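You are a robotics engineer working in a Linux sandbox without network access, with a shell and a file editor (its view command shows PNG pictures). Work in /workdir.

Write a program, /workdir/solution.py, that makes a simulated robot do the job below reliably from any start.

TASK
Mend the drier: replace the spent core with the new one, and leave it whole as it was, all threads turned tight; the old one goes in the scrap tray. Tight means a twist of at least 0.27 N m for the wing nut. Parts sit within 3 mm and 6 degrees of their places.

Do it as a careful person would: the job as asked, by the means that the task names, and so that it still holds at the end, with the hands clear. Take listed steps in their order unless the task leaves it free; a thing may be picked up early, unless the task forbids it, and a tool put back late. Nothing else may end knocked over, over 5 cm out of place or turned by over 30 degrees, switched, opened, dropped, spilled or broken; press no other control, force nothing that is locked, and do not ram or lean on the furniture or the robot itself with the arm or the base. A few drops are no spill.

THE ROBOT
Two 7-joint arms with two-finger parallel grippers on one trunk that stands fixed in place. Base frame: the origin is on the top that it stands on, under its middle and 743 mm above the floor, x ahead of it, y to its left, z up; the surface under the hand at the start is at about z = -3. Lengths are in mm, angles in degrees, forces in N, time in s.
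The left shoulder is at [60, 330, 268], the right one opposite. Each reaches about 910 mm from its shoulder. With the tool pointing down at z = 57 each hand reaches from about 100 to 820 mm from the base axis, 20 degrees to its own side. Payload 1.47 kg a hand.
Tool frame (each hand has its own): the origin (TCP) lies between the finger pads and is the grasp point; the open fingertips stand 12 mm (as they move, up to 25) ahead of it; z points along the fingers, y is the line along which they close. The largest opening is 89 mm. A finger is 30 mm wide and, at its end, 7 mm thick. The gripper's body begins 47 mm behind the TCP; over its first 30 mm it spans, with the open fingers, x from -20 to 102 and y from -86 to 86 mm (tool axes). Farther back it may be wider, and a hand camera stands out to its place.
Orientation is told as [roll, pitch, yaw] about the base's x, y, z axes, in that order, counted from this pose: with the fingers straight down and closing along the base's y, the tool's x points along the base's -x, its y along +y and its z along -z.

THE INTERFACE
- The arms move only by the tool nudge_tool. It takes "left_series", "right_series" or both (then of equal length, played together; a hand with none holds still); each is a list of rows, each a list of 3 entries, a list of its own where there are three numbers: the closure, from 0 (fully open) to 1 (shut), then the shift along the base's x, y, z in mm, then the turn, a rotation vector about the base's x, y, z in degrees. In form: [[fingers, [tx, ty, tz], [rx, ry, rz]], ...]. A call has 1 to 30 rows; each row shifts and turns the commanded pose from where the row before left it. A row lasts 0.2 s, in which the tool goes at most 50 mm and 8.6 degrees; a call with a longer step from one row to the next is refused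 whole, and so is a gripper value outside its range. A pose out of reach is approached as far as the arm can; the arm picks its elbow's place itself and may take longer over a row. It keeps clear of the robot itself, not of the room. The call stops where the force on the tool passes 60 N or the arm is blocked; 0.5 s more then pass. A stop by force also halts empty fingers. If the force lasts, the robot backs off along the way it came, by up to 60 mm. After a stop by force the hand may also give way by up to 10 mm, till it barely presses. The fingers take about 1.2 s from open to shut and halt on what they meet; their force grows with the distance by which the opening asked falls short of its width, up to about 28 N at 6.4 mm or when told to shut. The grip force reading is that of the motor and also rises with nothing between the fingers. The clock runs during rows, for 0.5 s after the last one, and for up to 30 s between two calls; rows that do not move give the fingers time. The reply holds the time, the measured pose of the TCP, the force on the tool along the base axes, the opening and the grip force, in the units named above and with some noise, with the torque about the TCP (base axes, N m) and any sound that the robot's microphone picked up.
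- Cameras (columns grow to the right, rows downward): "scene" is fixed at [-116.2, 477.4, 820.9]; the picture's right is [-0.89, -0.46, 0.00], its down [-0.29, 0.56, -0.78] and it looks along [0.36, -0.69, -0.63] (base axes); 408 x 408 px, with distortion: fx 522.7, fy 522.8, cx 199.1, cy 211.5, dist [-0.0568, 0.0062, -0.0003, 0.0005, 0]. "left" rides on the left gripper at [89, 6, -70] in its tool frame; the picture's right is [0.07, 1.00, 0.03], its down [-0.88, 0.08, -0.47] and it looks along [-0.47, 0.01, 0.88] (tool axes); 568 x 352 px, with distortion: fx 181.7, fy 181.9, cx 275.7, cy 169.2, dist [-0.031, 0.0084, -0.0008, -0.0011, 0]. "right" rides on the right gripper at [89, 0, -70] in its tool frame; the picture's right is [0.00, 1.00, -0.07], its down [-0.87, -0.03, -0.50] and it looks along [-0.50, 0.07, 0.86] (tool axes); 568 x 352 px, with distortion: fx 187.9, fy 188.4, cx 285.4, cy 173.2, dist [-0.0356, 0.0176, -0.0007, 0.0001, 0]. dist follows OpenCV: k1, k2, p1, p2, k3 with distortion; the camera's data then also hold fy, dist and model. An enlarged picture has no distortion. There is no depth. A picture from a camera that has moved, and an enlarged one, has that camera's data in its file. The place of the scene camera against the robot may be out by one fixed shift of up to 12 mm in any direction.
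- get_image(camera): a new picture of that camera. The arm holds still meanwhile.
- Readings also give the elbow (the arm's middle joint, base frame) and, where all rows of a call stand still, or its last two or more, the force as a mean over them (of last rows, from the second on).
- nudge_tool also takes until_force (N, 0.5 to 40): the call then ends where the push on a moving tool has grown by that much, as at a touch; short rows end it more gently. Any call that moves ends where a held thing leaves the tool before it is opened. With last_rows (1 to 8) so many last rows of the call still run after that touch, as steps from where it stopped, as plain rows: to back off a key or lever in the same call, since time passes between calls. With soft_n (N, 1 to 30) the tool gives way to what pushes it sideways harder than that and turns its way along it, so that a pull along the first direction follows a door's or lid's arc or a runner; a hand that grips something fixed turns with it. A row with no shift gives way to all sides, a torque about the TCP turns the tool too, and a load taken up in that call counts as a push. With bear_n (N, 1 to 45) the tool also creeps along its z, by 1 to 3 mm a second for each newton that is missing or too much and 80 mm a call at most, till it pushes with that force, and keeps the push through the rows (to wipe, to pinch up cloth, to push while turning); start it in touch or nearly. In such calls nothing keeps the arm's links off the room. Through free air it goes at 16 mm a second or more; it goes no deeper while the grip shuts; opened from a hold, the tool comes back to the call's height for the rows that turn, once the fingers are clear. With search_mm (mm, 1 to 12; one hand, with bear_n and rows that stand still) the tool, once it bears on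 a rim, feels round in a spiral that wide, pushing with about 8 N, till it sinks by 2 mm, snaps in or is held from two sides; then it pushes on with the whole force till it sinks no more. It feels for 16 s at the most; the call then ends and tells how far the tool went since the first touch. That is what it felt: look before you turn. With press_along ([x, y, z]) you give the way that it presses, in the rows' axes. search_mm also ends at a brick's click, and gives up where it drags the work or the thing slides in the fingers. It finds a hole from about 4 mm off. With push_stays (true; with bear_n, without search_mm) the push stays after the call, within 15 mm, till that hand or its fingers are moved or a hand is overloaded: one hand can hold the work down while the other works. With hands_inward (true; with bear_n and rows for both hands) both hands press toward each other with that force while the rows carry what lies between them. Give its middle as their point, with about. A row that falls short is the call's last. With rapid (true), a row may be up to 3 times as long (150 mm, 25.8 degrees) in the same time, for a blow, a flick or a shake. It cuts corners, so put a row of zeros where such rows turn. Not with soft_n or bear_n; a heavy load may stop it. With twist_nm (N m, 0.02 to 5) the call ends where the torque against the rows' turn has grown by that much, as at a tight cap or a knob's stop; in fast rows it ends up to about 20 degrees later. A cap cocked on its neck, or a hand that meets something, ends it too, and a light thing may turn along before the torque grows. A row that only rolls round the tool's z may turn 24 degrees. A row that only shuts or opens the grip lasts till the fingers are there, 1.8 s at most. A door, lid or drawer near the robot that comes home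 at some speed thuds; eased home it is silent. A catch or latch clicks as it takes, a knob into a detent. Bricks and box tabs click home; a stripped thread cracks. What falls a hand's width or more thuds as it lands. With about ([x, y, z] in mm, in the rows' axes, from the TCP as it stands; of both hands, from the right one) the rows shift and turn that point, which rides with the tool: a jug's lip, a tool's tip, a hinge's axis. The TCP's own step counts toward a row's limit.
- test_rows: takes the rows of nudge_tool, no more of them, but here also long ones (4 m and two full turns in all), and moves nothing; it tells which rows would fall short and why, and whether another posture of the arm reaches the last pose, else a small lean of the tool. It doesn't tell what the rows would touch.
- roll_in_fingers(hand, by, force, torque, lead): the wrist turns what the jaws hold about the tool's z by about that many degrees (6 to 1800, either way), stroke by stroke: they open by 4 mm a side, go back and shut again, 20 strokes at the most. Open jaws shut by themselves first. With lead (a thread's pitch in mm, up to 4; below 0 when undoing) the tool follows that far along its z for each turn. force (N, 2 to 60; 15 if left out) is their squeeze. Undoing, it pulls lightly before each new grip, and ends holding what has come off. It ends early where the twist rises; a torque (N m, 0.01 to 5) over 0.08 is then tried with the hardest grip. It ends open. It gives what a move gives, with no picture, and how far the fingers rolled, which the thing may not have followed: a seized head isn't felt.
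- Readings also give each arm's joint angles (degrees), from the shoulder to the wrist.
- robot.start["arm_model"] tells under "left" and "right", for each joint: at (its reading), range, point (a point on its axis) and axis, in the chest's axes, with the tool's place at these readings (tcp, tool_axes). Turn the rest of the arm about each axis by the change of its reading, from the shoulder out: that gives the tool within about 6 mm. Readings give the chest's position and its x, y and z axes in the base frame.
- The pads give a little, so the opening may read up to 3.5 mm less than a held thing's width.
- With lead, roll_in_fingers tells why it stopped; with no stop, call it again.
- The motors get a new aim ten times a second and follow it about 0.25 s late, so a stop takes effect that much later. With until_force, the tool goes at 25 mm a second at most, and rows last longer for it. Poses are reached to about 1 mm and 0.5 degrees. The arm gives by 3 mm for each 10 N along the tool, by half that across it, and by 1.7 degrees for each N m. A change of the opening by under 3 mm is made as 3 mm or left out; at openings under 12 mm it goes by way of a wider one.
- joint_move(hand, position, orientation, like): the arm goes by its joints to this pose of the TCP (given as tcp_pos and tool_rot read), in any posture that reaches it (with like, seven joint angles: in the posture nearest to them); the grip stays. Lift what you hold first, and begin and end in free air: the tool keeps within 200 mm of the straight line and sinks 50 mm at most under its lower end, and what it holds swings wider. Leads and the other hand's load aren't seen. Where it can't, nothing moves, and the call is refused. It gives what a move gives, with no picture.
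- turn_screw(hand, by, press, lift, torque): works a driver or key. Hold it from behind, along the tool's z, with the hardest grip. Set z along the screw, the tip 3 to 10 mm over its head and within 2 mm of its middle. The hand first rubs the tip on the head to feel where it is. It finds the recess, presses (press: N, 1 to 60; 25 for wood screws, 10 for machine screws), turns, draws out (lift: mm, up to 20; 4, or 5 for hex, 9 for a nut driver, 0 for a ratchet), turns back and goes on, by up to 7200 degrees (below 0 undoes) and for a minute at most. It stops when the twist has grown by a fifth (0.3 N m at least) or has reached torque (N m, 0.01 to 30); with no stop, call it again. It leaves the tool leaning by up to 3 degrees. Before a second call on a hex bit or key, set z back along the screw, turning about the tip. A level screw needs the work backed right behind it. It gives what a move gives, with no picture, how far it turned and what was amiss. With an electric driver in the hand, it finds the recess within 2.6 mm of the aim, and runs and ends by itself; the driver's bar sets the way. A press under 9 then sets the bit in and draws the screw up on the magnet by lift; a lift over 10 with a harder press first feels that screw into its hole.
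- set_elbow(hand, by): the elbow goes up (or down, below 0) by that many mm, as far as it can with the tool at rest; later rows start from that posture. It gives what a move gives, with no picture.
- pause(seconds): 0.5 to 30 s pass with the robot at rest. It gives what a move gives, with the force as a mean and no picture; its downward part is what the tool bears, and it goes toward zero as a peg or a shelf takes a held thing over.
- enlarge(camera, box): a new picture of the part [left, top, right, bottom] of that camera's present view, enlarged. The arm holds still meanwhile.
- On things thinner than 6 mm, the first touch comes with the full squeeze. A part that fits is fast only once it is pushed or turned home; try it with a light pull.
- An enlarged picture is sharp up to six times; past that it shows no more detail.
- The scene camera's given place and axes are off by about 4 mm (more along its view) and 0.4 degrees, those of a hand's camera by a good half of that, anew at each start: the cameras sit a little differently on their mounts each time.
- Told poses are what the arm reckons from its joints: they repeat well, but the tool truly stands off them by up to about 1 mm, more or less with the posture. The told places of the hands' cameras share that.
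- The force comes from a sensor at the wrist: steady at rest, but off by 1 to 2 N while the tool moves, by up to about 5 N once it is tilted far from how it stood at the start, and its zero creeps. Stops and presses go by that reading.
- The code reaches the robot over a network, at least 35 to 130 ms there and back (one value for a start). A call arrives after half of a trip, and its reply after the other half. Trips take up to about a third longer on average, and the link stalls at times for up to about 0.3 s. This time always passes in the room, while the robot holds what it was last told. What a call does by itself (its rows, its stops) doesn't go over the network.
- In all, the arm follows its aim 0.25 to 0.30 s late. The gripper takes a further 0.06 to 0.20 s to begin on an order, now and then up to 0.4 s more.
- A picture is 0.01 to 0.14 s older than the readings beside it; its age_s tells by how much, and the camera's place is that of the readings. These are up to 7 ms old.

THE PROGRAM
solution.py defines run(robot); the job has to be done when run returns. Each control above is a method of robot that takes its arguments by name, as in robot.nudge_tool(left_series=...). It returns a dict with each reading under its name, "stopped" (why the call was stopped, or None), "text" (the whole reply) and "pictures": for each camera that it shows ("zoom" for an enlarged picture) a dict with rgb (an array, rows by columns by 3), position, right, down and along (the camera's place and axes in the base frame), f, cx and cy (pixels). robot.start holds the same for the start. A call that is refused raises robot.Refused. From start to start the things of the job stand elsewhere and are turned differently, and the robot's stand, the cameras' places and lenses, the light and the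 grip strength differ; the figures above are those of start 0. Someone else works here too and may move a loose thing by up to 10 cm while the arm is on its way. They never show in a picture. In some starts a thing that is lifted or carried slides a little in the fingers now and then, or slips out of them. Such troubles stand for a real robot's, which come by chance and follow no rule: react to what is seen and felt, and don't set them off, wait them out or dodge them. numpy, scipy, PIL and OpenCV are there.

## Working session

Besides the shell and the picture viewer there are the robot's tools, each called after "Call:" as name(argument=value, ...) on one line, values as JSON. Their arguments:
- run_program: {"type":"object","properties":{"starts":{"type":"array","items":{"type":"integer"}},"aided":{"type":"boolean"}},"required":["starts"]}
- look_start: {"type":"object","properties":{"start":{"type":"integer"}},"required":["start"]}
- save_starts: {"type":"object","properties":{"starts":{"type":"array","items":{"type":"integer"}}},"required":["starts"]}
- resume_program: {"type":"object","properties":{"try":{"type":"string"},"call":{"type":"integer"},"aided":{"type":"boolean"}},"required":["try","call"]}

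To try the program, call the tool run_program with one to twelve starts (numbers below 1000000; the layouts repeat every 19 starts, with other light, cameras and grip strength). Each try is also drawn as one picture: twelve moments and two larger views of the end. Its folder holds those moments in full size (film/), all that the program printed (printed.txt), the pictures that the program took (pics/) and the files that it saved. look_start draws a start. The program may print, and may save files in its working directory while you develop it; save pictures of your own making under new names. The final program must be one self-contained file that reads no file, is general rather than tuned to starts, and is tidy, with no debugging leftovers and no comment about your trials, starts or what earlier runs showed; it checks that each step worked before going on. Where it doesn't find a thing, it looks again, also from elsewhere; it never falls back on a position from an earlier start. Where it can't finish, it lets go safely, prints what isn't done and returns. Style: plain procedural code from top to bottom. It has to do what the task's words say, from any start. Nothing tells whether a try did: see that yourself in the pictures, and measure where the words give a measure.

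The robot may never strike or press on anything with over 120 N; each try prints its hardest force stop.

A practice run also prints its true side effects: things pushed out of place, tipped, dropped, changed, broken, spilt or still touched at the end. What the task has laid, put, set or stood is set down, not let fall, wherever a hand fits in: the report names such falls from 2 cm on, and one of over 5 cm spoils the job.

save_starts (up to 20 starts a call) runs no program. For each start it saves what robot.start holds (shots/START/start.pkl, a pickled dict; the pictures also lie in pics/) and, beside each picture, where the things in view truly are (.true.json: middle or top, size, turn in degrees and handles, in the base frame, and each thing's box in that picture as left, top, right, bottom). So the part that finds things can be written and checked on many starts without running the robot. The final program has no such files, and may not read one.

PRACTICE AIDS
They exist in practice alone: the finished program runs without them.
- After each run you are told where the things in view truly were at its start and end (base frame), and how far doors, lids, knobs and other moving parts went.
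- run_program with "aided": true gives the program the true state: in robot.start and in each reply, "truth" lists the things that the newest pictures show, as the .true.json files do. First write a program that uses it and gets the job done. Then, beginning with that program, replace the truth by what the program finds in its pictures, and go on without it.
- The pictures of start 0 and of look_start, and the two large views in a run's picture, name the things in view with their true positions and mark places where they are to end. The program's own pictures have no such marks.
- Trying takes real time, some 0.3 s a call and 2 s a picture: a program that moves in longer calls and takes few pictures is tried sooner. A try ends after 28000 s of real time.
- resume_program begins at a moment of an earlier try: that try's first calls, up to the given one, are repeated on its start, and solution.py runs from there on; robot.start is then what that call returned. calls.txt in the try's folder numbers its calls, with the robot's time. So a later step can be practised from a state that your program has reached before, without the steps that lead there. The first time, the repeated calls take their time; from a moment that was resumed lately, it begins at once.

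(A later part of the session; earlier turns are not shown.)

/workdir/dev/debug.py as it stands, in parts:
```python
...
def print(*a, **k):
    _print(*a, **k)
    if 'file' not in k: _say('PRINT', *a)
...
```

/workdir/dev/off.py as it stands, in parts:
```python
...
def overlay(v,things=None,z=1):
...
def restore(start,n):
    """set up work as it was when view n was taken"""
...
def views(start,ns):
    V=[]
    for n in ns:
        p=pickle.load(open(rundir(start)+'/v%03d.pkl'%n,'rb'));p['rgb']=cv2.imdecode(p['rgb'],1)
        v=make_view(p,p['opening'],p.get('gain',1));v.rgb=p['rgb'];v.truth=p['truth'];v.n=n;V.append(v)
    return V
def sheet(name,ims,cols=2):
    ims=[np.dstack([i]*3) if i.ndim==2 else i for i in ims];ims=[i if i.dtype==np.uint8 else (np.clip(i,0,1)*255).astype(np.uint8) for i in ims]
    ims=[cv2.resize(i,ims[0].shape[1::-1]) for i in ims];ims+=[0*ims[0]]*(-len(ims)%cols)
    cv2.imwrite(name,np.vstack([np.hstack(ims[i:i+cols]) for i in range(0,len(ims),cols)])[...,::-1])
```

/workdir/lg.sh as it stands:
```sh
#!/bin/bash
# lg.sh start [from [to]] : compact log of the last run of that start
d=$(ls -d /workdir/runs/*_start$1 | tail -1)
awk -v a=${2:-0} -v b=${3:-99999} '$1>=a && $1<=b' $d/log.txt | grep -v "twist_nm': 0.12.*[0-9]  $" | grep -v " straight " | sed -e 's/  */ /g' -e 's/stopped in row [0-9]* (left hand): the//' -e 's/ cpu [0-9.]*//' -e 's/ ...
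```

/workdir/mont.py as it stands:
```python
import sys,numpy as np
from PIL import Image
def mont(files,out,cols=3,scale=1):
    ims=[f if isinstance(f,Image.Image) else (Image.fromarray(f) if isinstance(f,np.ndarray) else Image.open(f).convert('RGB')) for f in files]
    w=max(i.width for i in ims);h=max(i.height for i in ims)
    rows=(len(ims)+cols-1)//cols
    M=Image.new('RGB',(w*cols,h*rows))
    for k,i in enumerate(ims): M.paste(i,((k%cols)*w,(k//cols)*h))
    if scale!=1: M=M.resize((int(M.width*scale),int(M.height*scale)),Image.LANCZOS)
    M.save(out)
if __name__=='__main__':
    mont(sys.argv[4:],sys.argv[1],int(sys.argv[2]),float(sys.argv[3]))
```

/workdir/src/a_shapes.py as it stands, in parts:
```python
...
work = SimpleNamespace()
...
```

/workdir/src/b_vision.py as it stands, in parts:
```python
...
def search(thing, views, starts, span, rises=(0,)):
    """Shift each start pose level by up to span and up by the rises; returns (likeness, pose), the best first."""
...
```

```bash
cd /workdir; echo 207; W=220 ./lg.sh 207 590 | cut -c1-230 | head -40; echo 199;  t=$(grep "does not go" runs/018_start199/log.txt | awk '{print $1}'); W=330 ./lg.sh 199 $(echo "$t-32"|bc) $(echo "$t+12"|bc); for s in 200 198; do echo $s; grep -B1 "been moved" runs/018_start$s/log.txt | grep identify; done
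```

```text
207
 598.7 identify -> 0.34 scrap tray [367.3 106. 14.4] foot -2.9 yaw 121.5 tilt 0.0 | true [367, 108, 14] foot -4.0 yaw -59.0 tilt 0 v79-80 q 0.84 l 0.41 c395
 604.2 identify -> 0.36 spent core [368.1 105.3 41.1] foot -0.6 yaw 99.7 tilt 0.3 | true [369, 105, 42] foot 0.0 yaw -80.0 tilt 0 v81-82 q 0.84 l 0.43 c401
 612.1 identify -> 0.0 wing nut [340.5 -259.5 8.4] foot -4.3 yaw 20.2 tilt 0.1 | true [348, -325, 8] foot -4.0 yaw -162.0 tilt 0 v83-84 q 0.00 l 0.00 c408
 612.1 identify -> 0.0 wing nut [340.5 -259.5 8.4] foot -4.3 yaw 20.2 tilt 0.1 | true [348, -325, 8] foot -4.0 yaw -162.0 tilt 0 v83-84 q 0.06 l 0.00 c408
 612.1 x left hand would fall short: row 2, 3 (row 2: the arm is stretched; short by 37.0 mm and 0.0 degrees; another posture of the arm re
 612.1 hunt -> False wing nut ? c409
 612.1 hunt -> False wing nut ? c410
 612.1 hunt -> False wing nut ? c411
 612.1 hunt -> False wing nut ? c412
 612.1 hunt -> False wing nut ? c413
 612.1 hunt -> False wing nut ? c414
 612.1 PRINT Stopped: cannot find the wing nut. Not done: put a wing nut on; tighten a wing nut; put a wing nut on; tighten a wing nut.
 617.0 x left hand would fall short: row 3, 4, 5, 6 (row 3: the arm is stretched; short by 93.0 mm and 0.0 degrees; no clear posture reache
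 617.0 x left hand would fall short: row 2, 3 (row 2: the arm is stretched; short by 76.0 mm and 0.0 degrees; another posture of the arm re
 617.0 x left hand would fall short: row 2, 3 (row 2: the arm is stretched; short by 76.0 mm and 0.0 degrees; another posture of the arm re
 617.0 x left hand would fall short: row 2, 3 (row 2: the arm is stretched; short by 76.0 mm and 0.0 degrees; another posture of the arm re
 617.0 x left hand would fall short: row 2, 3 (row 2: the arm is stretched; short by 76.0 mm and 0.0 degrees; another posture of the arm re
 617.0 x left hand would fall short: row 2, 3 (row 2: the arm is stretched; short by 76.0 mm and 0.0 degrees; another posture of the arm re
 626.3 END real 1102 pictures 85
199
 13.4 find_on_table -> 0.77 shell [245.1 -88.2 110.5] foot 39.1 yaw 90.7 tilt 0.0 | true [245, -89, 108] foot 38.0 yaw -89.0 tilt 0 v0-3 c13
 24.4 identify -> 0.3 wing nut [245. -148.1 162.6] foot 150.2 yaw 90.8 tilt 0.4 | true [245, -148, 163] foot 151.0 yaw -89.0 tilt 0 v6-12 q 0.86 l 0.35 c28
 24.4 identify -> 0.32 wing nut [243.7 -30. 163.6] foot 151.2 yaw 22.7 tilt 0.5 | true [244, -30, 164] foot 152.0 yaw -157.0 tilt 0 v6-12 q 0.88 l 0.36 c28
 24.4 measure_drier -> v5-13 c28
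 24.4 mount [0.1 -0.5 -3.5] [0.1 -0.1 0. ] size 0.947 table -3.1 shell [244.5 -89. 109.4] foot 37.6 yaw 90.7 tilt 0.0 | true [245, -89, 108] foot 38.0 yaw -89.0 tilt 0
 24.4 find_on_table -> 0.86 leaflet [466.3 -427.3 133. ] foot -1.5 yaw -100.2 tilt 0.0 | true [466, -427, 132] foot -3.0 yaw -100.0 tilt 0 v0-11 c28
 24.4 find_on_table -> 0.75 scrap tray [212.2 185.1 13.2] foot -3.4 yaw 140.5 tilt 0.0 | true [213, 185, 14] foot -3.0 yaw -39.0 tilt 0 v0-11 c28
 24.4 find_on_table -> 0.93 new core [82.6 -137.4 35.7] foot -5.0 yaw 1.6 tilt 0.0 | true [83, -137, 38] foot -3.0 yaw 137.0 tilt 0 v0-11 c28
 24.4 survey -> None v0-13 c28
 24.4 edge 1.0 695.0 gain [104.9 103.6 112.7] grey [152.9 158.8 161. ]
 62.0 identify -> 0.23 shell [244.4 -89.1 109.4] foot 37.7 yaw 90.7 tilt 0.1 | true [245, -89, 108] foot 38.0 yaw -89.0 tilt 0 v14-15 q 0.87 l 0.26 c35
 71.9 identify -> 0.39 scrap tray [212.9 184.5 13.8] foot -2.1 yaw 140.6 tilt 0.0 | true [213, 185, 14] foot -3.0 yaw -39.0 tilt 0 v17-18 q 0.90 l 0.43 c44
 81.9 identify -> 0.25 new core [82.6 -137.1 36.8] foot -3.9 yaw 1.7 tilt 0.4 | true [83, -137, 38] foot -3.0 yaw 137.0 tilt 0 v20-21 q 0.72 l 0.35 c53
 88.2 identify -> 0.29 wing nut [244.9 -148.4 162.7] foot 150.3 yaw 90.8 tilt 0.3 | true [245, -148, 163] foot 151.0 yaw -89.0 tilt 0 v22-23 q 0.78 l 0.37 c59
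 95.1 identify -> 0.22 wing nut [243.8 -30.2 163.9] foot 151.5 yaw 22.7 tilt 2.2 | true [244, -30, 164] foot 152.0 yaw -157.0 tilt 0 v24-25 q 0.69 l 0.31 c65
 101.9 straddle -> (180, np.float64(30.760551412417257)) wing nut [245.1 -148.2 162.7] foot 150.3 yaw 90.8 tilt 0.0 | true [245, -148, 163] foot 151.0 yaw -89.0 tilt 0 c69
 220.2 look_in_hand -> True wing nut [309.4 -260.3 30. ] foot 17.6 yaw 60.4 tilt 0.1 | true [309, -260, 30] foot 18.0 yaw -120.0 tilt 0 v27-27 grip [-0. 0.1 39.8] [-0.1 -0. ] q 0.69 l 0.10 c130
 222.4 . {'until_force': 5} [309.5, -261.0, 37.1] -119.9 F [0.6, -0.5, 0.5] Tz 0.0 w 5.3 the force on the tool changed by as much 
 222.4 lower_onto -> None wing nut [310. -260. 9.3] foot -3.1 yaw 60.0 tilt 0.0 | true [309, -260, 30] foot 18.0 yaw -120.0 tilt 0 v26-27 c131
 222.4 tool [309.5 -261. 37.1] yaw -120 lean [-0.2 -0.1] wrist 124 w 5.3
 223.7 take_nut_off -> None wing nut [310. -260. 9.3] foot -3.1 yaw 60.0 tilt 0.0 | true [309, -260, 30] foot 18.0 yaw -120.0 tilt 0 v26-27 c132
 231.0 identify -> 0.31 wing nut [309.6 -260.8 10.2] foot -2.2 yaw 60.2 tilt 0.3 | true [310, -260, 9] foot -3.0 yaw -120.0 tilt 0 v28-29 q 0.82 l 0.38 c139
 237.5 straddle -> (180, np.float64(142.74139498218022)) wing nut [243.6 -29.9 163.9] foot 151.5 yaw 22.7 tilt 0.0 | true [244, -30, 164] foot 152.0 yaw -157.0 tilt 0 c143
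 344.7 look_in_hand -> True wing nut [340.2 69.7 31.3] foot 18.9 yaw 59.7 tilt 0.6 | true [340, 70, 31] foot 19.0 yaw -120.0 tilt 0 v31-31 grip [-0. -0. 39.2] [0.2 -0.3] q 0.55 l 0.10 c200
 347.0 . {'until_force': 5} [340.4, 69.7, 36.5] -120.0 F [0.4, 0.1, -0.2] Tz 0.0 w 5.3 the force on the tool changed by as much 
 347.0 lower_onto -> None wing nut [340. 70. 9.3] foot -3.1 yaw 60.0 tilt 0.0 | true [340, 70, 31] foot 19.0 yaw -120.0 tilt 0 v30-31 c201
 347.0 tool [340.4 69.7 36.5] yaw -120 lean [-0.3 0.1] wrist 102 w 5.3
 348.2 take_nut_off -> None wing nut [340. 70. 9.3] foot -3.1 yaw 60.0 tilt 0.0 | true [340, 70, 31] foot 19.0 yaw -120.0 tilt 0 v30-31 c202
 355.1 identify -> 0.36 wing nut [340.4 69.3 9.5] foot -2.9 yaw 60.1 tilt 0.3 | true [340, 70, 9] foot -3.0 yaw -120.0 tilt 0 v32-33 q 0.91 l 0.39 c209
 361.6 still_there -> True shell [244.7 -89.2 109.4] foot 37.7 yaw 90.6 tilt 0.1 | true [245, -89, 108] foot 38.0 yaw -89.0 tilt 0 v35-35 q 0.83 l 0.26 c214
 368.1 pick -> None shell [244.7 -89.2 109.4] foot 37.7 yaw 90.6 tilt 0.1 | true [245, -89, 108] foot 38.0 yaw -89.0 tilt 0 v34-35 c219
 368.1 tool [244.4 -89.6 178.5] yaw -179 lean [0.2 -0.2] wrist 68 w 22.4
 375.4 look_in_hand -> True shell [444.7 -64.9 89.8] foot 18.1 yaw 100.3 tilt 0.2 | true [445, -65, 88] foot 18.0 yaw -80.0 tilt 0 v36-36 grip [-1.2 0.4 141. ] [0.5 -0.2] q 0.82 l 0.25 c223
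 378.0 . {'until_force': 14} [445.6, -65.7, 137.6] -169.5 F [0.5, 0.3, -5.0] Tz 0.0 w 22.4 the force on the tool changed by as much 
 378.0 lower_onto -> None shell [445. -65. 68.6] foot -3.1 yaw 100.0 tilt 0.0 | true [445, -65, 88] foot 18.0 yaw -80.0 tilt 0 v36-36 c224
 378.0 tool [445.6 -65.7 137.6] yaw -169 lean [0.2 -0.3] wrist 57 w 22.4
 386.4 identify -> 0.28 shell [445.6 -65.9 68.5] foot -3.2 yaw 100.5 tilt 0.0 | true [446, -66, 67] foot -3.0 yaw -80.0 tilt 0 v37-38 q 0.86 l 0.32 c232
 395.8 identify -> 0.3 spring plate [244.2 -89.1 125.3] foot 110.2 yaw 91.0 tilt 1.3 | true [245, -89, 127] foot 111.0 yaw -89.0 tilt 0 v39-40 q 0.79 l 0.38 c240
 402.4 still_there -> True spring plate [244.1 -89.1 125.3] foot 110.2 yaw 91.0 tilt 1.3 | true [245, -89, 127] foot 111.0 yaw -89.0 tilt 0 v42-42 q 0.82 l 0.29 c245
 407.5 pick -> None spring plate [244.1 -89.1 125.3] foot 110.2 yaw 91.0 tilt 1.3 | true [245, -89, 127] foot 111.0 yaw -89.0 tilt 0 v41-42 c249
 407.5 tool [244.6 -89.7 150.2] yaw 121 lean [0.4 1.2] wrist 8 w 26.0
 412.6 identify -> 0.0 new core [82.6 -137.1 36.8] foot -3.9 yaw 1.7 tilt 0.4 | true [83, -137, 38] foot -3.0 yaw 137.0 tilt 0 v43-43 q 0.24 l 0.00 c252
 415.0 look_in_hand -> True spring plate [130.1 55.5 33.8] foot 18.7 yaw 40.0 tilt 1.8 | true [130, 55, 37] foot 20.0 yaw -140.0 tilt 1 v44-44 grip [-1.4 -0.2 40.8] [2.1 0. ] q 0.44 l 0.22 c254
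 417.3 . {'until_force': 5} [130.4, 54.9, 36.1] 70.3 F [0.1, 0.4, 0.2] Tz 0.01 w 26.0 the force on the tool changed by as much 
 417.3 lower_onto -> None spring plate [130. 55. 12.1] foot -3.1 yaw 40.0 tilt 0.0 | true [130, 55, 37] foot 20.0 yaw -140.0 tilt 1 v43-44 c255
 417.3 tool [130.4 54.9 36.1] yaw 70 lean [-0.2 0.3] wrist -44 w 26.0
 428.1 identify -> 0.3 spring plate [129.9 55.2 11.7] foot -3.4 yaw 39.6 tilt 1.0 | true [130, 55, 13] foot -3.0 yaw -140.0 tilt 0 v45-46 q 0.78 l 0.38 c265
 435.7 identify -> 0.22 spent core [244.3 -88.6 77.6] foot 36.9 yaw 90.7 tilt 1.2 | true [244, -89, 79] foot 38.0 yaw -89.0 tilt 0 v47-48 q 0.80 l 0.27 c271
 440.6 identify -> 0.0 scrap tray [212.9 184.5 13.8] foot -2.1 yaw 140.6 tilt 0.0 | true [213, 185, 14] foot -3.0 yaw -39.0 tilt 0 v49-49 q 0.23 l 0.01 c274
 442.9 still_there -> True spent core [244.3 -88.6 77.6] foot 36.9 yaw 91.0 tilt 1.2 | true [244, -89, 79] foot 38.0 yaw -89.0 tilt 0 v50-50 q 0.79 l 0.22 c276
 449.0 pick -> None spent core [244.3 -88.6 77.6] foot 36.9 yaw 91.0 tilt 1.2 | true [244, -89, 79] foot 38.0 yaw -89.0 tilt 0 v49-50 c280
 449.0 tool [244.4 -89.6 113.1] yaw -109 lean [1.1 -0.8] wrist 138 w 51.7
 457.7 look_in_hand -> True spent core [212.4 183.3 88.5] foot 47.8 yaw 99.7 tilt 2.1 | true [212, 183, 88] foot 47.0 yaw -81.0 tilt 2 v52-52 grip [-1.8 -0.4 74.7] [2. 0.4] q 0.73 l 0.24 c285
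 461.0 . {'until_force': 5} [213.6, 183.8, 76.5] -100.3 F [0.1, 0.9, -0.6] Tz 0.0 w 51.7 the force on the tool changed by as much 
 461.0 lower_onto -> None spent core [212.9 184.5 41.6] foot 0.9 yaw 100.0 tilt 0.0 | true [212, 183, 88] foot 47.0 yaw -81.0 tilt 2 v51-52 c286
 461.0 tool [213.6 183.8 76.5] yaw -100 lean [-0.2 -0.4] wrist 135 w 51.7
 471.0 identify -> 0.33 spent core [213.8 183.4 41.2] foot 0.5 yaw 99.7 tilt 0.1 | true [214, 184, 42] foot 1.0 yaw -80.0 tilt 0 v53-54 q 0.85 l 0.39 c295
 483.0 still_there -> True new core [82.9 -137.3 36.8] foot -3.9 yaw 2.1 tilt 0.4 | true [83, -137, 38] foot -3.0 yaw 137.0 tilt 0 v57-57 q 0.75 l 0.32 c302
 489.8 pick -> None new core [82.9 -137.3 36.8] foot -3.9 yaw 2.1 tilt 0.4 | true [83, -137, 38] foot -3.0 yaw 137.0 tilt 0 v55-57 c307
 489.8 tool [83.2 -138.2 71.8] yaw 112 lean [0.6 0. ] wrist 23 w 51.2
 493.4 look_in_hand -> True new core [245. -88.3 110.3] foot 69.6 yaw 0.8 tilt 0.4 | true [245, -88, 110] foot 68.0 yaw 135.0 tilt 1 v58-58 grip [-1. 0. 74.1] [0.5 -0.1] q 0.75 l 0.22 c310
 498.5 . {'until_force': 5} [245.1, -90.0, 112.8] 110.5 F [0.1, 0.5, -0.5] Tz 0.01 w 51.2 the force on the tool changed by as much 
 498.5 lower_onto -> None new core [244.5 -89. 78.3] foot 37.6 yaw 0.7 tilt 0.0 | true [245, -88, 110] foot 68.0 yaw 135.0 tilt 1 v58-58 c314
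 498.5 tool [245.1 -90. 112.8] yaw 110 lean [-0.7 -0.1] wrist -3 w 51.2
 507.9 identify -> 0.25 new core [244.5 -89.3 77.7] foot 37.0 yaw 0.3 tilt 0.6 | true [245, -89, 79] foot 38.0 yaw 136.0 tilt 0 v59-60 q 0.69 l 0.37 c322
 518.5 still_there -> True spring plate [130.4 55.1 11.7] foot -3.4 yaw 39.4 tilt 1.0 | true [130, 55, 13] foot -3.0 yaw -140.0 tilt 0 v63-63 q 0.78 l 0.34 c329
 524.4 pick -> None spring plate [130.4 55.1 11.7] foot -3.4 yaw 39.4 tilt 1.0 | true [130, 55, 13] foot -3.0 yaw -140.0 tilt 0 v61-63 c333
 524.4 tool [130.6 54.7 35.7] yaw -150 lean [0.6 0.7] wrist 101 w 26.0
 529.2 look_in_hand -> True spring plate [241.5 -93.1 140.7] foot 127.4 yaw 61.4 tilt 29.2 | true [244, -89, 148] foot 131.0 yaw -120.0 tilt 1 v64-64 grip [-11.8 0.1 43. ] [27.8 0.1] q 0.59 l 0.23 c336
 533.5 . {'until_force': 5} [237.3, -97.6, 157.5] -129.4 F [-0.8, 0.5, 1.9] Tz -0.07 w 26.0 the force on the tool changed by as much 
 550.7 . {'bear_n': 5, 'search_mm': 4} [242.1, -98.4, 157.2] -129.4 F [-0.3, 1.2, 9.3] Tz -0.05 w 26.0 ['the left tool went since the first touch: [4.6, -1.7, -0.3]']
 550.7 PRINT Mishap: the spring plate does not go into its place.
 558.0 look_in_hand -> True spring plate [369.7 -140.9 33.9] foot 18.8 yaw 59.7 tilt 0.2 | true [370, -140, 43] foot 15.0 yaw -119.0 tilt 28 v66-66 grip [-12.1 0.1 43.1] [27.8 0.1] q 0.54 l 0.20 c344
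 560.6 . {'until_force': 5} [363.5, -149.7, 35.0] -129.7 F [-0.6, 0.4, 1.9] Tz -0.06 w 26.0 the force on the tool changed by as much 
 560.6 lower_onto -> None spring plate [370. -140. 12.1] foot -3.1 yaw 60.0 tilt 0.0 | true [370, -140, 43] foot 15.0 yaw -119.0 tilt 28 v65-66 c345
 560.6 tool [363.5 -149.7 35. ] yaw -130 lean [22.2 -18.7] wrist 136 w 26.0
 561.8 x left hand would fall short: row 4, 5, 6 (row 4: the arm is stretched; short by 24.0 mm and 0.0 degrees; no clear posture reaches t
 561.8 x left hand would fall short: row 4, 5, 6, 7, 8, 9 (row 4: the arm is stretched; short by 24.0 mm and 0.0 degrees; no clear posture 
 561.8 x left hand would fall short: row 4 (row 4: the arm is stretched; short by 4.0 mm and 0.0 degrees; another posture of the arm reache
 561.8 x left hand would fall short: row 4 (row 4: the arm is stretched; short by 4.0 mm and 0.0 degrees; another posture of the arm reache
 561.8 x left hand would fall short: row 4 (row 4: the arm is stretched; short by 4.0 mm and 0.0 degrees; another posture of the arm reache
 561.8 x left hand would fall short: row 4 (row 4: the arm is stretched; short by 4.0 mm and 0.0 degrees; another posture of the arm reache
 579.6 identify -> 0.27 shell [446. -65.7 68.6] foot -3.1 yaw 100.4 tilt 0.1 | true [446, -66, 67] foot -3.0 yaw -80.0 tilt 0 v67-68 q 0.89 l 0.30 c410
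 588.2 identify -> 0.4 scrap tray [213. 185. 13.2] foot -2.8 yaw 140.5 tilt 0.0 | true [213, 185, 14] foot -3.0 yaw -39.0 tilt 0 v69-70 q 0.90 l 0.44 c417
 602.5 identify -> 0.33 spring plate [377.5 -131.5 11.4] foot -3.7 yaw 60.3 tilt 0.0 | true [378, -132, 13] foot -3.0 yaw -120.0 tilt 0 v72-73 q 0.80 l 0.41 c427
 611.4 identify -> 0.28 new core [244.3 -89.9 77.4] foot 36.7 yaw -0.1 tilt 0.9 | true [245, -89, 79] foot 38.0 yaw 136.0 tilt 0 v74-75 q 0.75 l 0.37 c433
 620.5 identify -> 0.31 spent core [213.7 183.4 41.2] foot 0.5 yaw 99.5 tilt 0.0 | true [214, 184, 42] foot 1.0 yaw -80.0 tilt 0 v77-78 q 0.77 l 0.40 c442
 629.8 identify -> 0.39 wing nut [309.3 -260.5 9.4] foot -3.0 yaw 60.2 tilt 0.1 | true [310, -260, 9] foot -3.0 yaw -120.0 tilt 0 v80-81 q 0.94 l 0.41 c450
 639.4 identify -> 0.35 wing nut [340.1 69.8 9.2] foot -3.2 yaw 60.1 tilt 0.2 | true [340, 70, 9] foot -3.0 yaw -120.0 tilt 0 v83-84 q 0.91 l 0.38 c458
 651.0 still_there -> True spring plate [377.5 -131.4 11.4] foot -3.7 yaw 60.6 tilt 0.0 | true [378, -132, 13] foot -3.0 yaw -120.0 tilt 0 v87-87 q 0.81 l 0.30 c465
 656.2 pick -> None spring plate [377.5 -131.4 11.4] foot -3.7 yaw 60.6 tilt 0.0 | true [378, -132, 13] foot -3.0 yaw -120.0 tilt 0 v85-87 c469
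 656.2 tool [373.1 -133.6 39.3] yaw 31 lean [6.1 -10.2] wrist -72 w 26.4
 660.2 look_in_hand -> True spring plate [244.5 -89.5 145.3] foot 130.2 yaw 104.8 tilt 0.5 | true [244, -90, 147] foot 131.0 yaw -76.0 tilt 0 v88-88 grip [3.4 0.1 43.3] [-11.1 -0.2] q 0.67 l 0.22 c472
 665.1 . {'until_force': 5} [242.4, -95.5, 153.6] 75.6 F [0.0, 1.4, 0.9] Tz 0.0 w 26.4 the force on the tool changed by as much 
 665.1 lower_onto -> None spring plate [243.8 -90.3 125.1] foot 109.9 yaw 105.0 tilt 0.0 | true [244, -90, 147] foot 131.0 yaw -76.0 tilt 0 v88-88 c476
 665.1 tool [242.4 -95.5 153.6] yaw 76 lean [10.8 -2.8] wrist -29 w 26.4
 676.5 identify -> 0.28 spring plate [243.7 -90.5 126.1] foot 111.0 yaw 104.6 tilt 0.2 | true [244, -90, 127] foot 111.0 yaw -75.0 tilt 0 v89-90 q 0.79 l 0.36 c486
 684.6 still_there -> True shell [446.1 -66.1 68.6] foot -3.1 yaw 100.5 tilt 0.1 | true [446, -66, 67] foot -3.0 yaw -80.0 tilt 0 v92-92 q 0.87 l 0.25 c491
 689.9 pick -> None shell [446.1 -66.1 68.6] foot -3.1 yaw 100.5 tilt 0.1 | true [446, -66, 67] foot -3.0 yaw -80.0 tilt 0 v91-92 c494
 689.9 tool [445.9 -66.1 136.8] yaw -170 lean [0.3 0.1] wrist 57 w 22.4
 694.4 look_in_hand -> True shell [244.1 -89. 241.3] foot 169.6 yaw 91.0 tilt 0.4 | true [245, -89, 240] foot 170.0 yaw -89.0 tilt 0 v93-93 grip [-0.7 0.5 140.1] [0.2 -0.3] q 0.77 l 0.23 c497
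 702.3 look_in_hand -> True shell [245.1 -89.4 136.1] foot 64.4 yaw 90.9 tilt 0.2 | true [245, -89, 135] foot 65.0 yaw -89.0 tilt 0 v94-94 grip [-0.5 0.5 140.1] [0. -0.2] q 0.75 l 0.24 c502
 707.7 . {'until_force': 14} [244.2, -88.9, 177.6] -179.1 F [0.2, 0.9, -5.3] Tz 0.0 w 22.4 the force on the tool changed by as much 
 707.7 lower_onto -> None shell [244.5 -89. 109.4] foot 37.6 yaw 90.7 tilt 0.0 | true [245, -89, 135] foot 65.0 yaw -89.0 tilt 0 v93-94 c506
 707.7 tool [244.2 -88.9 177.6] yaw -179 lean [0.3 0.2] wrist 68 w 22.4
 717.1 identify -> 0.27 shell [244.8 -90.1 109.1] foot 37.3 yaw 91.0 tilt 0.1 | true [245, -90, 108] foot 38.0 yaw -89.0 tilt 0 v95-96 q 0.86 l 0.31 c514
 725.6 still_there -> True wing nut [309. -260.3 9.4] foot -3.0 yaw 60.3 tilt 0.1 | true [310, -260, 9] foot -3.0 yaw -120.0 tilt 0 v97-97 q 0.93 l 0.34 c519
 730.7 pick -> None wing nut [309. -260.3 9.4] foot -3.0 yaw 60.3 tilt 0.1 | true [310, -260, 9] foot -3.0 yaw -120.0 tilt 0 v97-97 c523
 730.7 tool [309.5 -260.4 35.6] yaw 60 lean [0. -0.] wrist -46 w 5.3
 739.7 look_in_hand -> True wing nut [244.4 -147.1 184.7] foot 172.3 yaw -89.2 tilt 1.5 | true [245, -147, 184] foot 171.0 yaw 91.0 tilt 0 v98-98 grip [-0.4 0. 37.9] [1.6 -0.1] q 0.68 l 0.08 c527
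 742.4 . {'until_force': 5} [245.1, -149.1, 196.5] -89.3 F [-0.1, 1.0, -0.5] Tz 0.0 w 5.3 the force on the tool changed by as much 
 742.4 lower_onto -> None wing nut [245.3 -148. 171.7] foot 159.3 yaw -89.3 tilt 0.0 | true [245, -147, 184] foot 171.0 yaw 91.0 tilt 0 v98-98 c529
 742.4 tool [245.1 -149.1 196.5] yaw -89 lean [1.5 -0.1] wrist 159 w 5.3
 755.0 put_nut_on -> None wing nut [245.3 -148.5 170.5] foot 158.1 yaw -47.5 tilt 0.3 | true [245, -147, 184] foot 171.0 yaw 91.0 tilt 0 v97-98 c533
 762.4 identify -> 0.34 wing nut [244.8 -147.9 169.6] foot 157.2 yaw -47.4 tilt 0.2 | true [245, -148, 169] foot 157.0 yaw 133.0 tilt 0 v99-100 q 0.91 l 0.38 c540
 769.6 straddle -> (180, np.float64(72.61113450585815)) wing nut [245. -147.9 169.6] foot 157.2 yaw -47.4 tilt 0.0 | true [245, -148, 169] foot 157.0 yaw 133.0 tilt 0 c545
 867.1 . {'twist_nm': 0.12} [245.1, -147.8, 188.7] 79.0 F [0.9, 1.8, -0.7] Tz -0.1 w 5.3 the torque grew by the amount asked; the 
 875.4 turn_tight -> True c600
 875.4 twists 77:0.14 74:0.22 71:0.27 69:0.33 68:0.28 66:0.35 64:0.41 63:0.38 62:0.48 62:0.46
 876.6 tighten_nut -> None wing nut [245. -147.9 163. ] foot 150.6 yaw -101.5 tilt 0.0 | true [245, -148, 169] foot 157.0 yaw 133.0 tilt 0 c601
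 886.2 identify -> 0.3 wing nut [245. -148.4 163.4] foot 151.0 yaw -117.7 tilt 0.3 | true [245, -148, 163] foot 150.0 yaw 62.0 tilt 0 v101-102 q 0.83 l 0.36 c608
 894.8 still_there -> True wing nut [340.4 69.3 9.2] foot -3.2 yaw 60.0 tilt 0.2 | true [340, 70, 9] foot -3.0 yaw -120.0 tilt 0 v105-105 q 0.93 l 0.35 c615
 899.9 pick -> None wing nut [340.4 69.3 9.2] foot -3.2 yaw 60.0 tilt 0.2 | true [340, 70, 9] foot -3.0 yaw -120.0 tilt 0 v103-105 c619
 899.9 tool [340.6 69.5 35.3] yaw -120 lean [0. 0.1] wrist 102 w 5.3
 904.4 look_in_hand -> True wing nut [244.1 -30.2 184.3] foot 171.9 yaw 100.5 tilt 0.4 | true [244, -30, 185] foot 172.0 yaw -80.0 tilt 0 v106-106 grip [-0.1 0.1 38.5] [-0.1 -0.2] q 0.70 l 0.09 c622
 908.6 . {'until_force': 5} [244.0, -29.9, 196.3] -79.1 F [0.5, 0.6, -0.5] Tz 0.0 w 5.3 the force on the tool changed by as much 
 908.6 lower_onto -> None wing nut [243.8 -30. 171.7] foot 159.3 yaw 100.7 tilt 0.0 | true [244, -30, 185] foot 172.0 yaw -80.0 tilt 0 v106-106 c626
 908.6 tool [244. -29.9 196.3] yaw -79 lean [-0.4 0.2] wrist 162 w 5.3
 920.9 put_nut_on -> None wing nut [243.8 -30.1 170.6] foot 158.2 yaw 139.3 tilt 0.1 | true [244, -30, 185] foot 172.0 yaw -80.0 tilt 0 v103-106 c630
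 928.1 identify -> 0.35 wing nut [243.9 -29.8 169.2] foot 156.8 yaw 139.3 tilt 0.2 | true [244, -30, 169] foot 157.0 yaw -41.0 tilt 0 v107-108 q 0.92 l 0.39 c637
 934.7 straddle -> (180, np.float64(79.3354900510208)) wing nut [243.8 -29.9 169.2] foot 156.8 yaw 139.3 tilt 0.0 | true [244, -30, 169] foot 157.0 yaw -41.0 tilt 0 c641
1037.1 . {'twist_nm': 0.12} [243.8, -30.2, 189.4] 135.4 F [0.4, 1.1, -0.5] Tz -0.07 w 5.3 the torque grew by the amount asked; the 
1057.5 turn_tight -> True c709
1057.5 twists 103:0.21 100:0.23 98:0.21 95:0.28 93:0.33 91:0.33 90:0.33 88:0.43 87:0.34 86:0.41 85:0.46 84:0.37 83:0.52 82:0.44
1059.1 tighten_nut -> None wing nut [243.8 -29.9 163. ] foot 150.6 yaw 109.3 tilt 0.0 | true [244, -30, 169] foot 157.0 yaw -41.0 tilt 0 c710
1066.3 identify -> 0.28 wing nut [243.6 -30.2 162.1] foot 149.7 yaw 83.0 tilt 0.1 | true [244, -30, 163] foot 151.0 yaw -97.0 tilt 0 v109-110 q 0.81 l 0.35 c717
1072.5 identify -> 0.23 shell [245. -89.9 109.5] foot 37.8 yaw 90.8 tilt 0.3 | true [245, -90, 108] foot 38.0 yaw -89.0 tilt 0 v111-112 q 0.86 l 0.26 c723
1082.8 identify -> 0.39 scrap tray [212.9 184.6 12.7] foot -3.0 yaw 140.6 tilt 0.0 | true [213, 185, 14] foot -3.0 yaw -39.0 tilt 0 v113-114 q 0.88 l 0.45 c730
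1088.4 identify -> 0.32 spent core [214.1 183.4 41.1] foot 0.4 yaw 99.8 tilt 0.2 | true [214, 184, 42] foot 1.0 yaw -80.0 tilt 0 v115-116 q 0.82 l 0.40 c736
1097.0 identify -> 0.28 wing nut [244.6 -148.4 163. ] foot 150.6 yaw -117.6 tilt 1.5 | true [245, -148, 163] foot 151.0 yaw 62.0 tilt 0 v117-118 q 0.80 l 0.35 c742
1103.1 identify -> 0.3 wing nut [243.7 -30.1 162.8] foot 150.4 yaw 83.3 tilt 0.1 | true [244, -30, 163] foot 151.0 yaw -97.0 tilt 0 v119-120 q 0.88 l 0.34 c748
1111.7 straddle -> (180, np.float64(0.4442025356772774)) wing nut [244.8 -148.2 163. ] foot 150.6 yaw -117.6 tilt 0.0 | true [245, -148, 163] foot 151.0 yaw 62.0 tilt 0 c755
1114.4 turn_tight -> True c757
1114.4 twists 61:0.49 61:0.57
1115.6 tighten_nut -> None wing nut [244.8 -148.2 163. ] foot 150.6 yaw -118.3 tilt 0.0 | true [245, -148, 163] foot 151.0 yaw 62.0 tilt 0 c758
1125.4 identify -> 0.22 wing nut [245.1 -148.3 162.6] foot 150.2 yaw -118.2 tilt 2.4 | true [245, -148, 163] foot 151.0 yaw 62.0 tilt 0 v121-122 q 0.66 l 0.33 c766
1125.4 PRINT The drier is mended.
1128.6 END real 1829 pictures 123
200
 533.7   identify -> 0.17 new core [  37.2 -181.8   37.5] foot -4.0 yaw -2.5 tilt 0.7 | true [34, -166, 39] foot -3.0 yaw -98.0 tilt 0 v56-56  q 0.83 l 0.20 c350 cpu 0.1
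 566.0  identify -> 0.32 new core [  33.4 -166.6   37.1] foot -4.3 yaw -2.4 tilt 0.9 | true [34, -166, 39] foot -3.0 yaw -98.0 tilt 0 v64-64  q 0.85 l 0.37 c376 cpu 0.1
198
 356.3   identify -> 0.11 new core [216.8 -65.6  27.3] foot -11.9 yaw -0.1 tilt 1.5 | true [201, -180, 30] foot -9.0 yaw -115.0 tilt 0 v36-36  q 0.87 l 0.13 c203 cpu 0.0
 396.6  identify -> 0.24 new core [ 201.2 -180.4   27.8] foot -11.3 yaw -0.2 tilt 1.9 | true [201, -180, 30] foot -9.0 yaw -115.0 tilt 0 v45-45  q 0.87 l 0.28 c233 cpu 0.0bash: bc: command not found
bash: bc: command not found
```

```bash
cd /workdir && W=170 ./lg.sh 200 533 570 | grep -E "new core|x left"; echo; grep -h look_in_hand runs/01[578]*/log.txt | python3 -c "
import sys,re,collections
D=collections.defaultdict(list)
for l in sys.stdin:
    m=re.search(r'-> (\w+) ([a-z ]+) \[.*?foot (\S+) yaw \S+ tilt (\S+) \| true.*foot (\S+) yaw \S+ tilt (\d+).*grip \[(.*?)\].* q (\S+)',l)
    if m: D[m[2]].append('%s/%s/%.0f/%s'%(m[4],m[6],float(m[7].split()[2]),m[8][2:]))
for k,v in D.items(): print(k,' '.join(v))
"; cat > dev/g12.py <<'EOF'
exec(open('/workdir/dev/off.py').read())
ims=[]
for s,n in ((199,44),(199,64),(199,88)):
    restore(s,n);v=views(s,[n])[0];ims.append(overlay(v,[work.held]))
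sheet('/tmp/a.png',ims,3)
EOF
python3 dev/g12.py
```

```text
 533.7 MOVED new core [[46.0, -218.0, 39.0]] [34.0, -166.0, 39.0] -98.0 0
 533.7 identify -> 0.17 new core [37.2 -181.8 37.5] foot -4.0 yaw -2.5 tilt 0.7 | true [34, -166, 39] foot -3.0 yaw -98.0 tilt 0 v56-56 q 0.83 l 0.20 c350
 533.7 PRINT Mishap: the new core has been moved.
 566.0 identify -> 0.32 new core [33.4 -166.6 37.1] foot -4.3 yaw -2.4 tilt 0.9 | true [34, -166, 39] foot -3.0 yaw -98.0 tilt 0 v64-64 q 0.85 l 0.37 c376
 566.0 PRINT Mishap: the new core has been moved.

wing nut 17.4/18/22/69 2.9/0/40/79 0.8/1/39/68 0.6/1/38/73 0.5/0/39/67 0.1/0/40/70 0.1/0/39/68 0.4/0/37/53 0.2/0/40/69 0.2/0/40/68 0.2/0/39/67 1.2/1/41/71 1.2/0/39/72 0.3/0/38/75 0.0/1/38/75 1.0/1/38/52 0.0/1/41/76 0.2/0/41/73 0.4/0/40/73 0.8/0/41/63 0.3/0/44/76 0.6/0/40/78 0.3/0/40/72 0.1/0/40/76 0.4/0/38/67 0.4/0/38/73 0.5/0/41/68 0.6/0/41/65 0.3/0/41/65 0.4/1/40/71 0.5/0/41/77 0.5/0/41/80 0.0/0/39/83 0.3/1/40/81 0.4/0/39/65 0.3/0/40/67 1.5/0/38/77 0.6/0/38/72 0.3/0/40/71 0.5/1/41/69 0.2/0/38/69 1.3/1/39/71 0.2/0/43/84 0.3/100/38/20 71.4/73/20/67 88.6/88/10/73 33.2/31/24/66 19.7/20/19/81 0.4/1/40/69 0.3/0/38/70 0.5/0/41/73 1.7/0/41/79 0.4/0/41/71 0.2/0/39/75 0.2/0/39/77 0.1/0/40/78 0.3/1/38/76 0.8/1/37/57 0.1/0/40/69 0.6/0/39/55 1.5/0/38/68 0.4/0/38/70 0.3/0/40/80 0.2/0/40/75 0.3/0/42/74 0.2/0/39/75 0.7/0/41/56 0.1/0/41/71 0.2/1/40/73 0.2/0/40/73 0.1/0/40/65 0.6/0/41/73 0.1/0/42/71 0.4/0/41/70 0.4/0/39/72 0.8/1/39/74
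shell 0.6/0/136/83 0.1/0/133/80 0.1/0/133/78 0.4/0/137/80 0.3/0/138/81 0.3/0/138/76 0.6/0/146/80 0.2/0/142/75 0.1/0/142/70 0.4/0/143/80 0.2/0/143/82 0.1/0/143/80 0.5/0/147/79 0.1/0/146/80 0.1/0/146/76 0.3/1/144/79 0.3/0/138/79 0.2/0/138/80 0.3/0/138/74 0.2/0/147/76 0.2/0/147/81 0.2/0/147/80 0.4/0/145/82 0.6/1/146/81 0.1/0/146/77 0.3/0/143/80 0.2/0/143/80 0.4/0/143/79 0.1/0/142/75 0.0/0/142/79 0.1/0/142/75 0.2/0/144/77 0.5/1/143/79 0.5/1/143/80 0.2/0/145/82 0.3/0/142/77 0.6/1/142/73 0.4/0/136/82 0.4/0/137/82 0.4/0/137/78 0.2/0/141/82 0.4/0/140/77 0.2/0/140/75 0.2/0/143/79 0.3/0/143/79 0.1/0/143/75 0.1/0/146/82 0.1/0/146/79 0.2/0/146/77 0.3/0/144/82 0.5/1/144/79 0.3/0/144/79 0.4/1/143/72 0.2/0/142/79 0.4/0/142/81
spring plate 1.8/0/42/69 1.1/1/43/69 0.5/1/40/80 0.8/1/47/57 5.5/1/42/50 1.1/1/40/59 0.8/1/39/58 0.4/0/41/62 0.6/1/43/55 2.0/0/41/71 0.7/1/40/67 1.2/1/39/60 0.9/0/42/61 1.0/0/41/57 1.7/0/40/78 3.3/0/42/56 1.9/1/40/67 1.3/0/42/51 0.5/0/44/68 1.7/1/43/70 0.3/1/43/62 1.0/1/43/64 1.0/1/40/65 1.2/1/40/75 1.1/1/40/58 1.0/0/47/64 0.9/1/40/60 1.0/1/40/80 1.8/1/41/44 29.2/1/43/59 0.2/28/43/54 0.5/0/43/67 0.8/1/42/65 1.0/0/56/55 0.7/1/41/70 1.3/1/43/63 1.1/1/42/64 1.0/1/43/62 0.2/1/41/72 1.0/1/40/67 1.5/1/42/67
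spent core 0.8/1/72/60 0.5/0/74/67 1.1/1/75/74 1.9/1/74/70 0.9/1/78/64 0.5/1/75/71 1.0/1/75/65 1.0/0/75/67 0.5/0/75/77 1.3/1/75/71 1.3/0/74/66 0.5/1/75/68 0.5/0/74/75 0.1/1/75/67 0.2/0/74/67 0.5/0/76/73 0.7/0/76/70 0.4/1/74/65 1.3/1/72/64 0.5/0/78/70 1.5/1/77/74 1.2/1/75/67 1.5/1/76/67 2.3/1/75/76 2.1/1/75/69 2.4/1/74/77 2.1/2/75/73 1.7/2/76/65 0.6/1/76/75 0.3/1/76/67 1.6/1/76/68
new core 1.1/1/75/63 0.8/1/74/67 0.5/1/75/67 1.5/1/74/80 0.7/1/77/69 0.7/1/73/78 0.2/0/77/67 0.3/1/76/87 1.2/1/75/80 0.4/1/75/65 0.4/1/75/71 1.1/0/75/65 1.0/1/74/75 0.4/1/74/75 0.3/0/75/76 0.4/1/77/77 0.6/1/76/73 0.2/0/77/62
```

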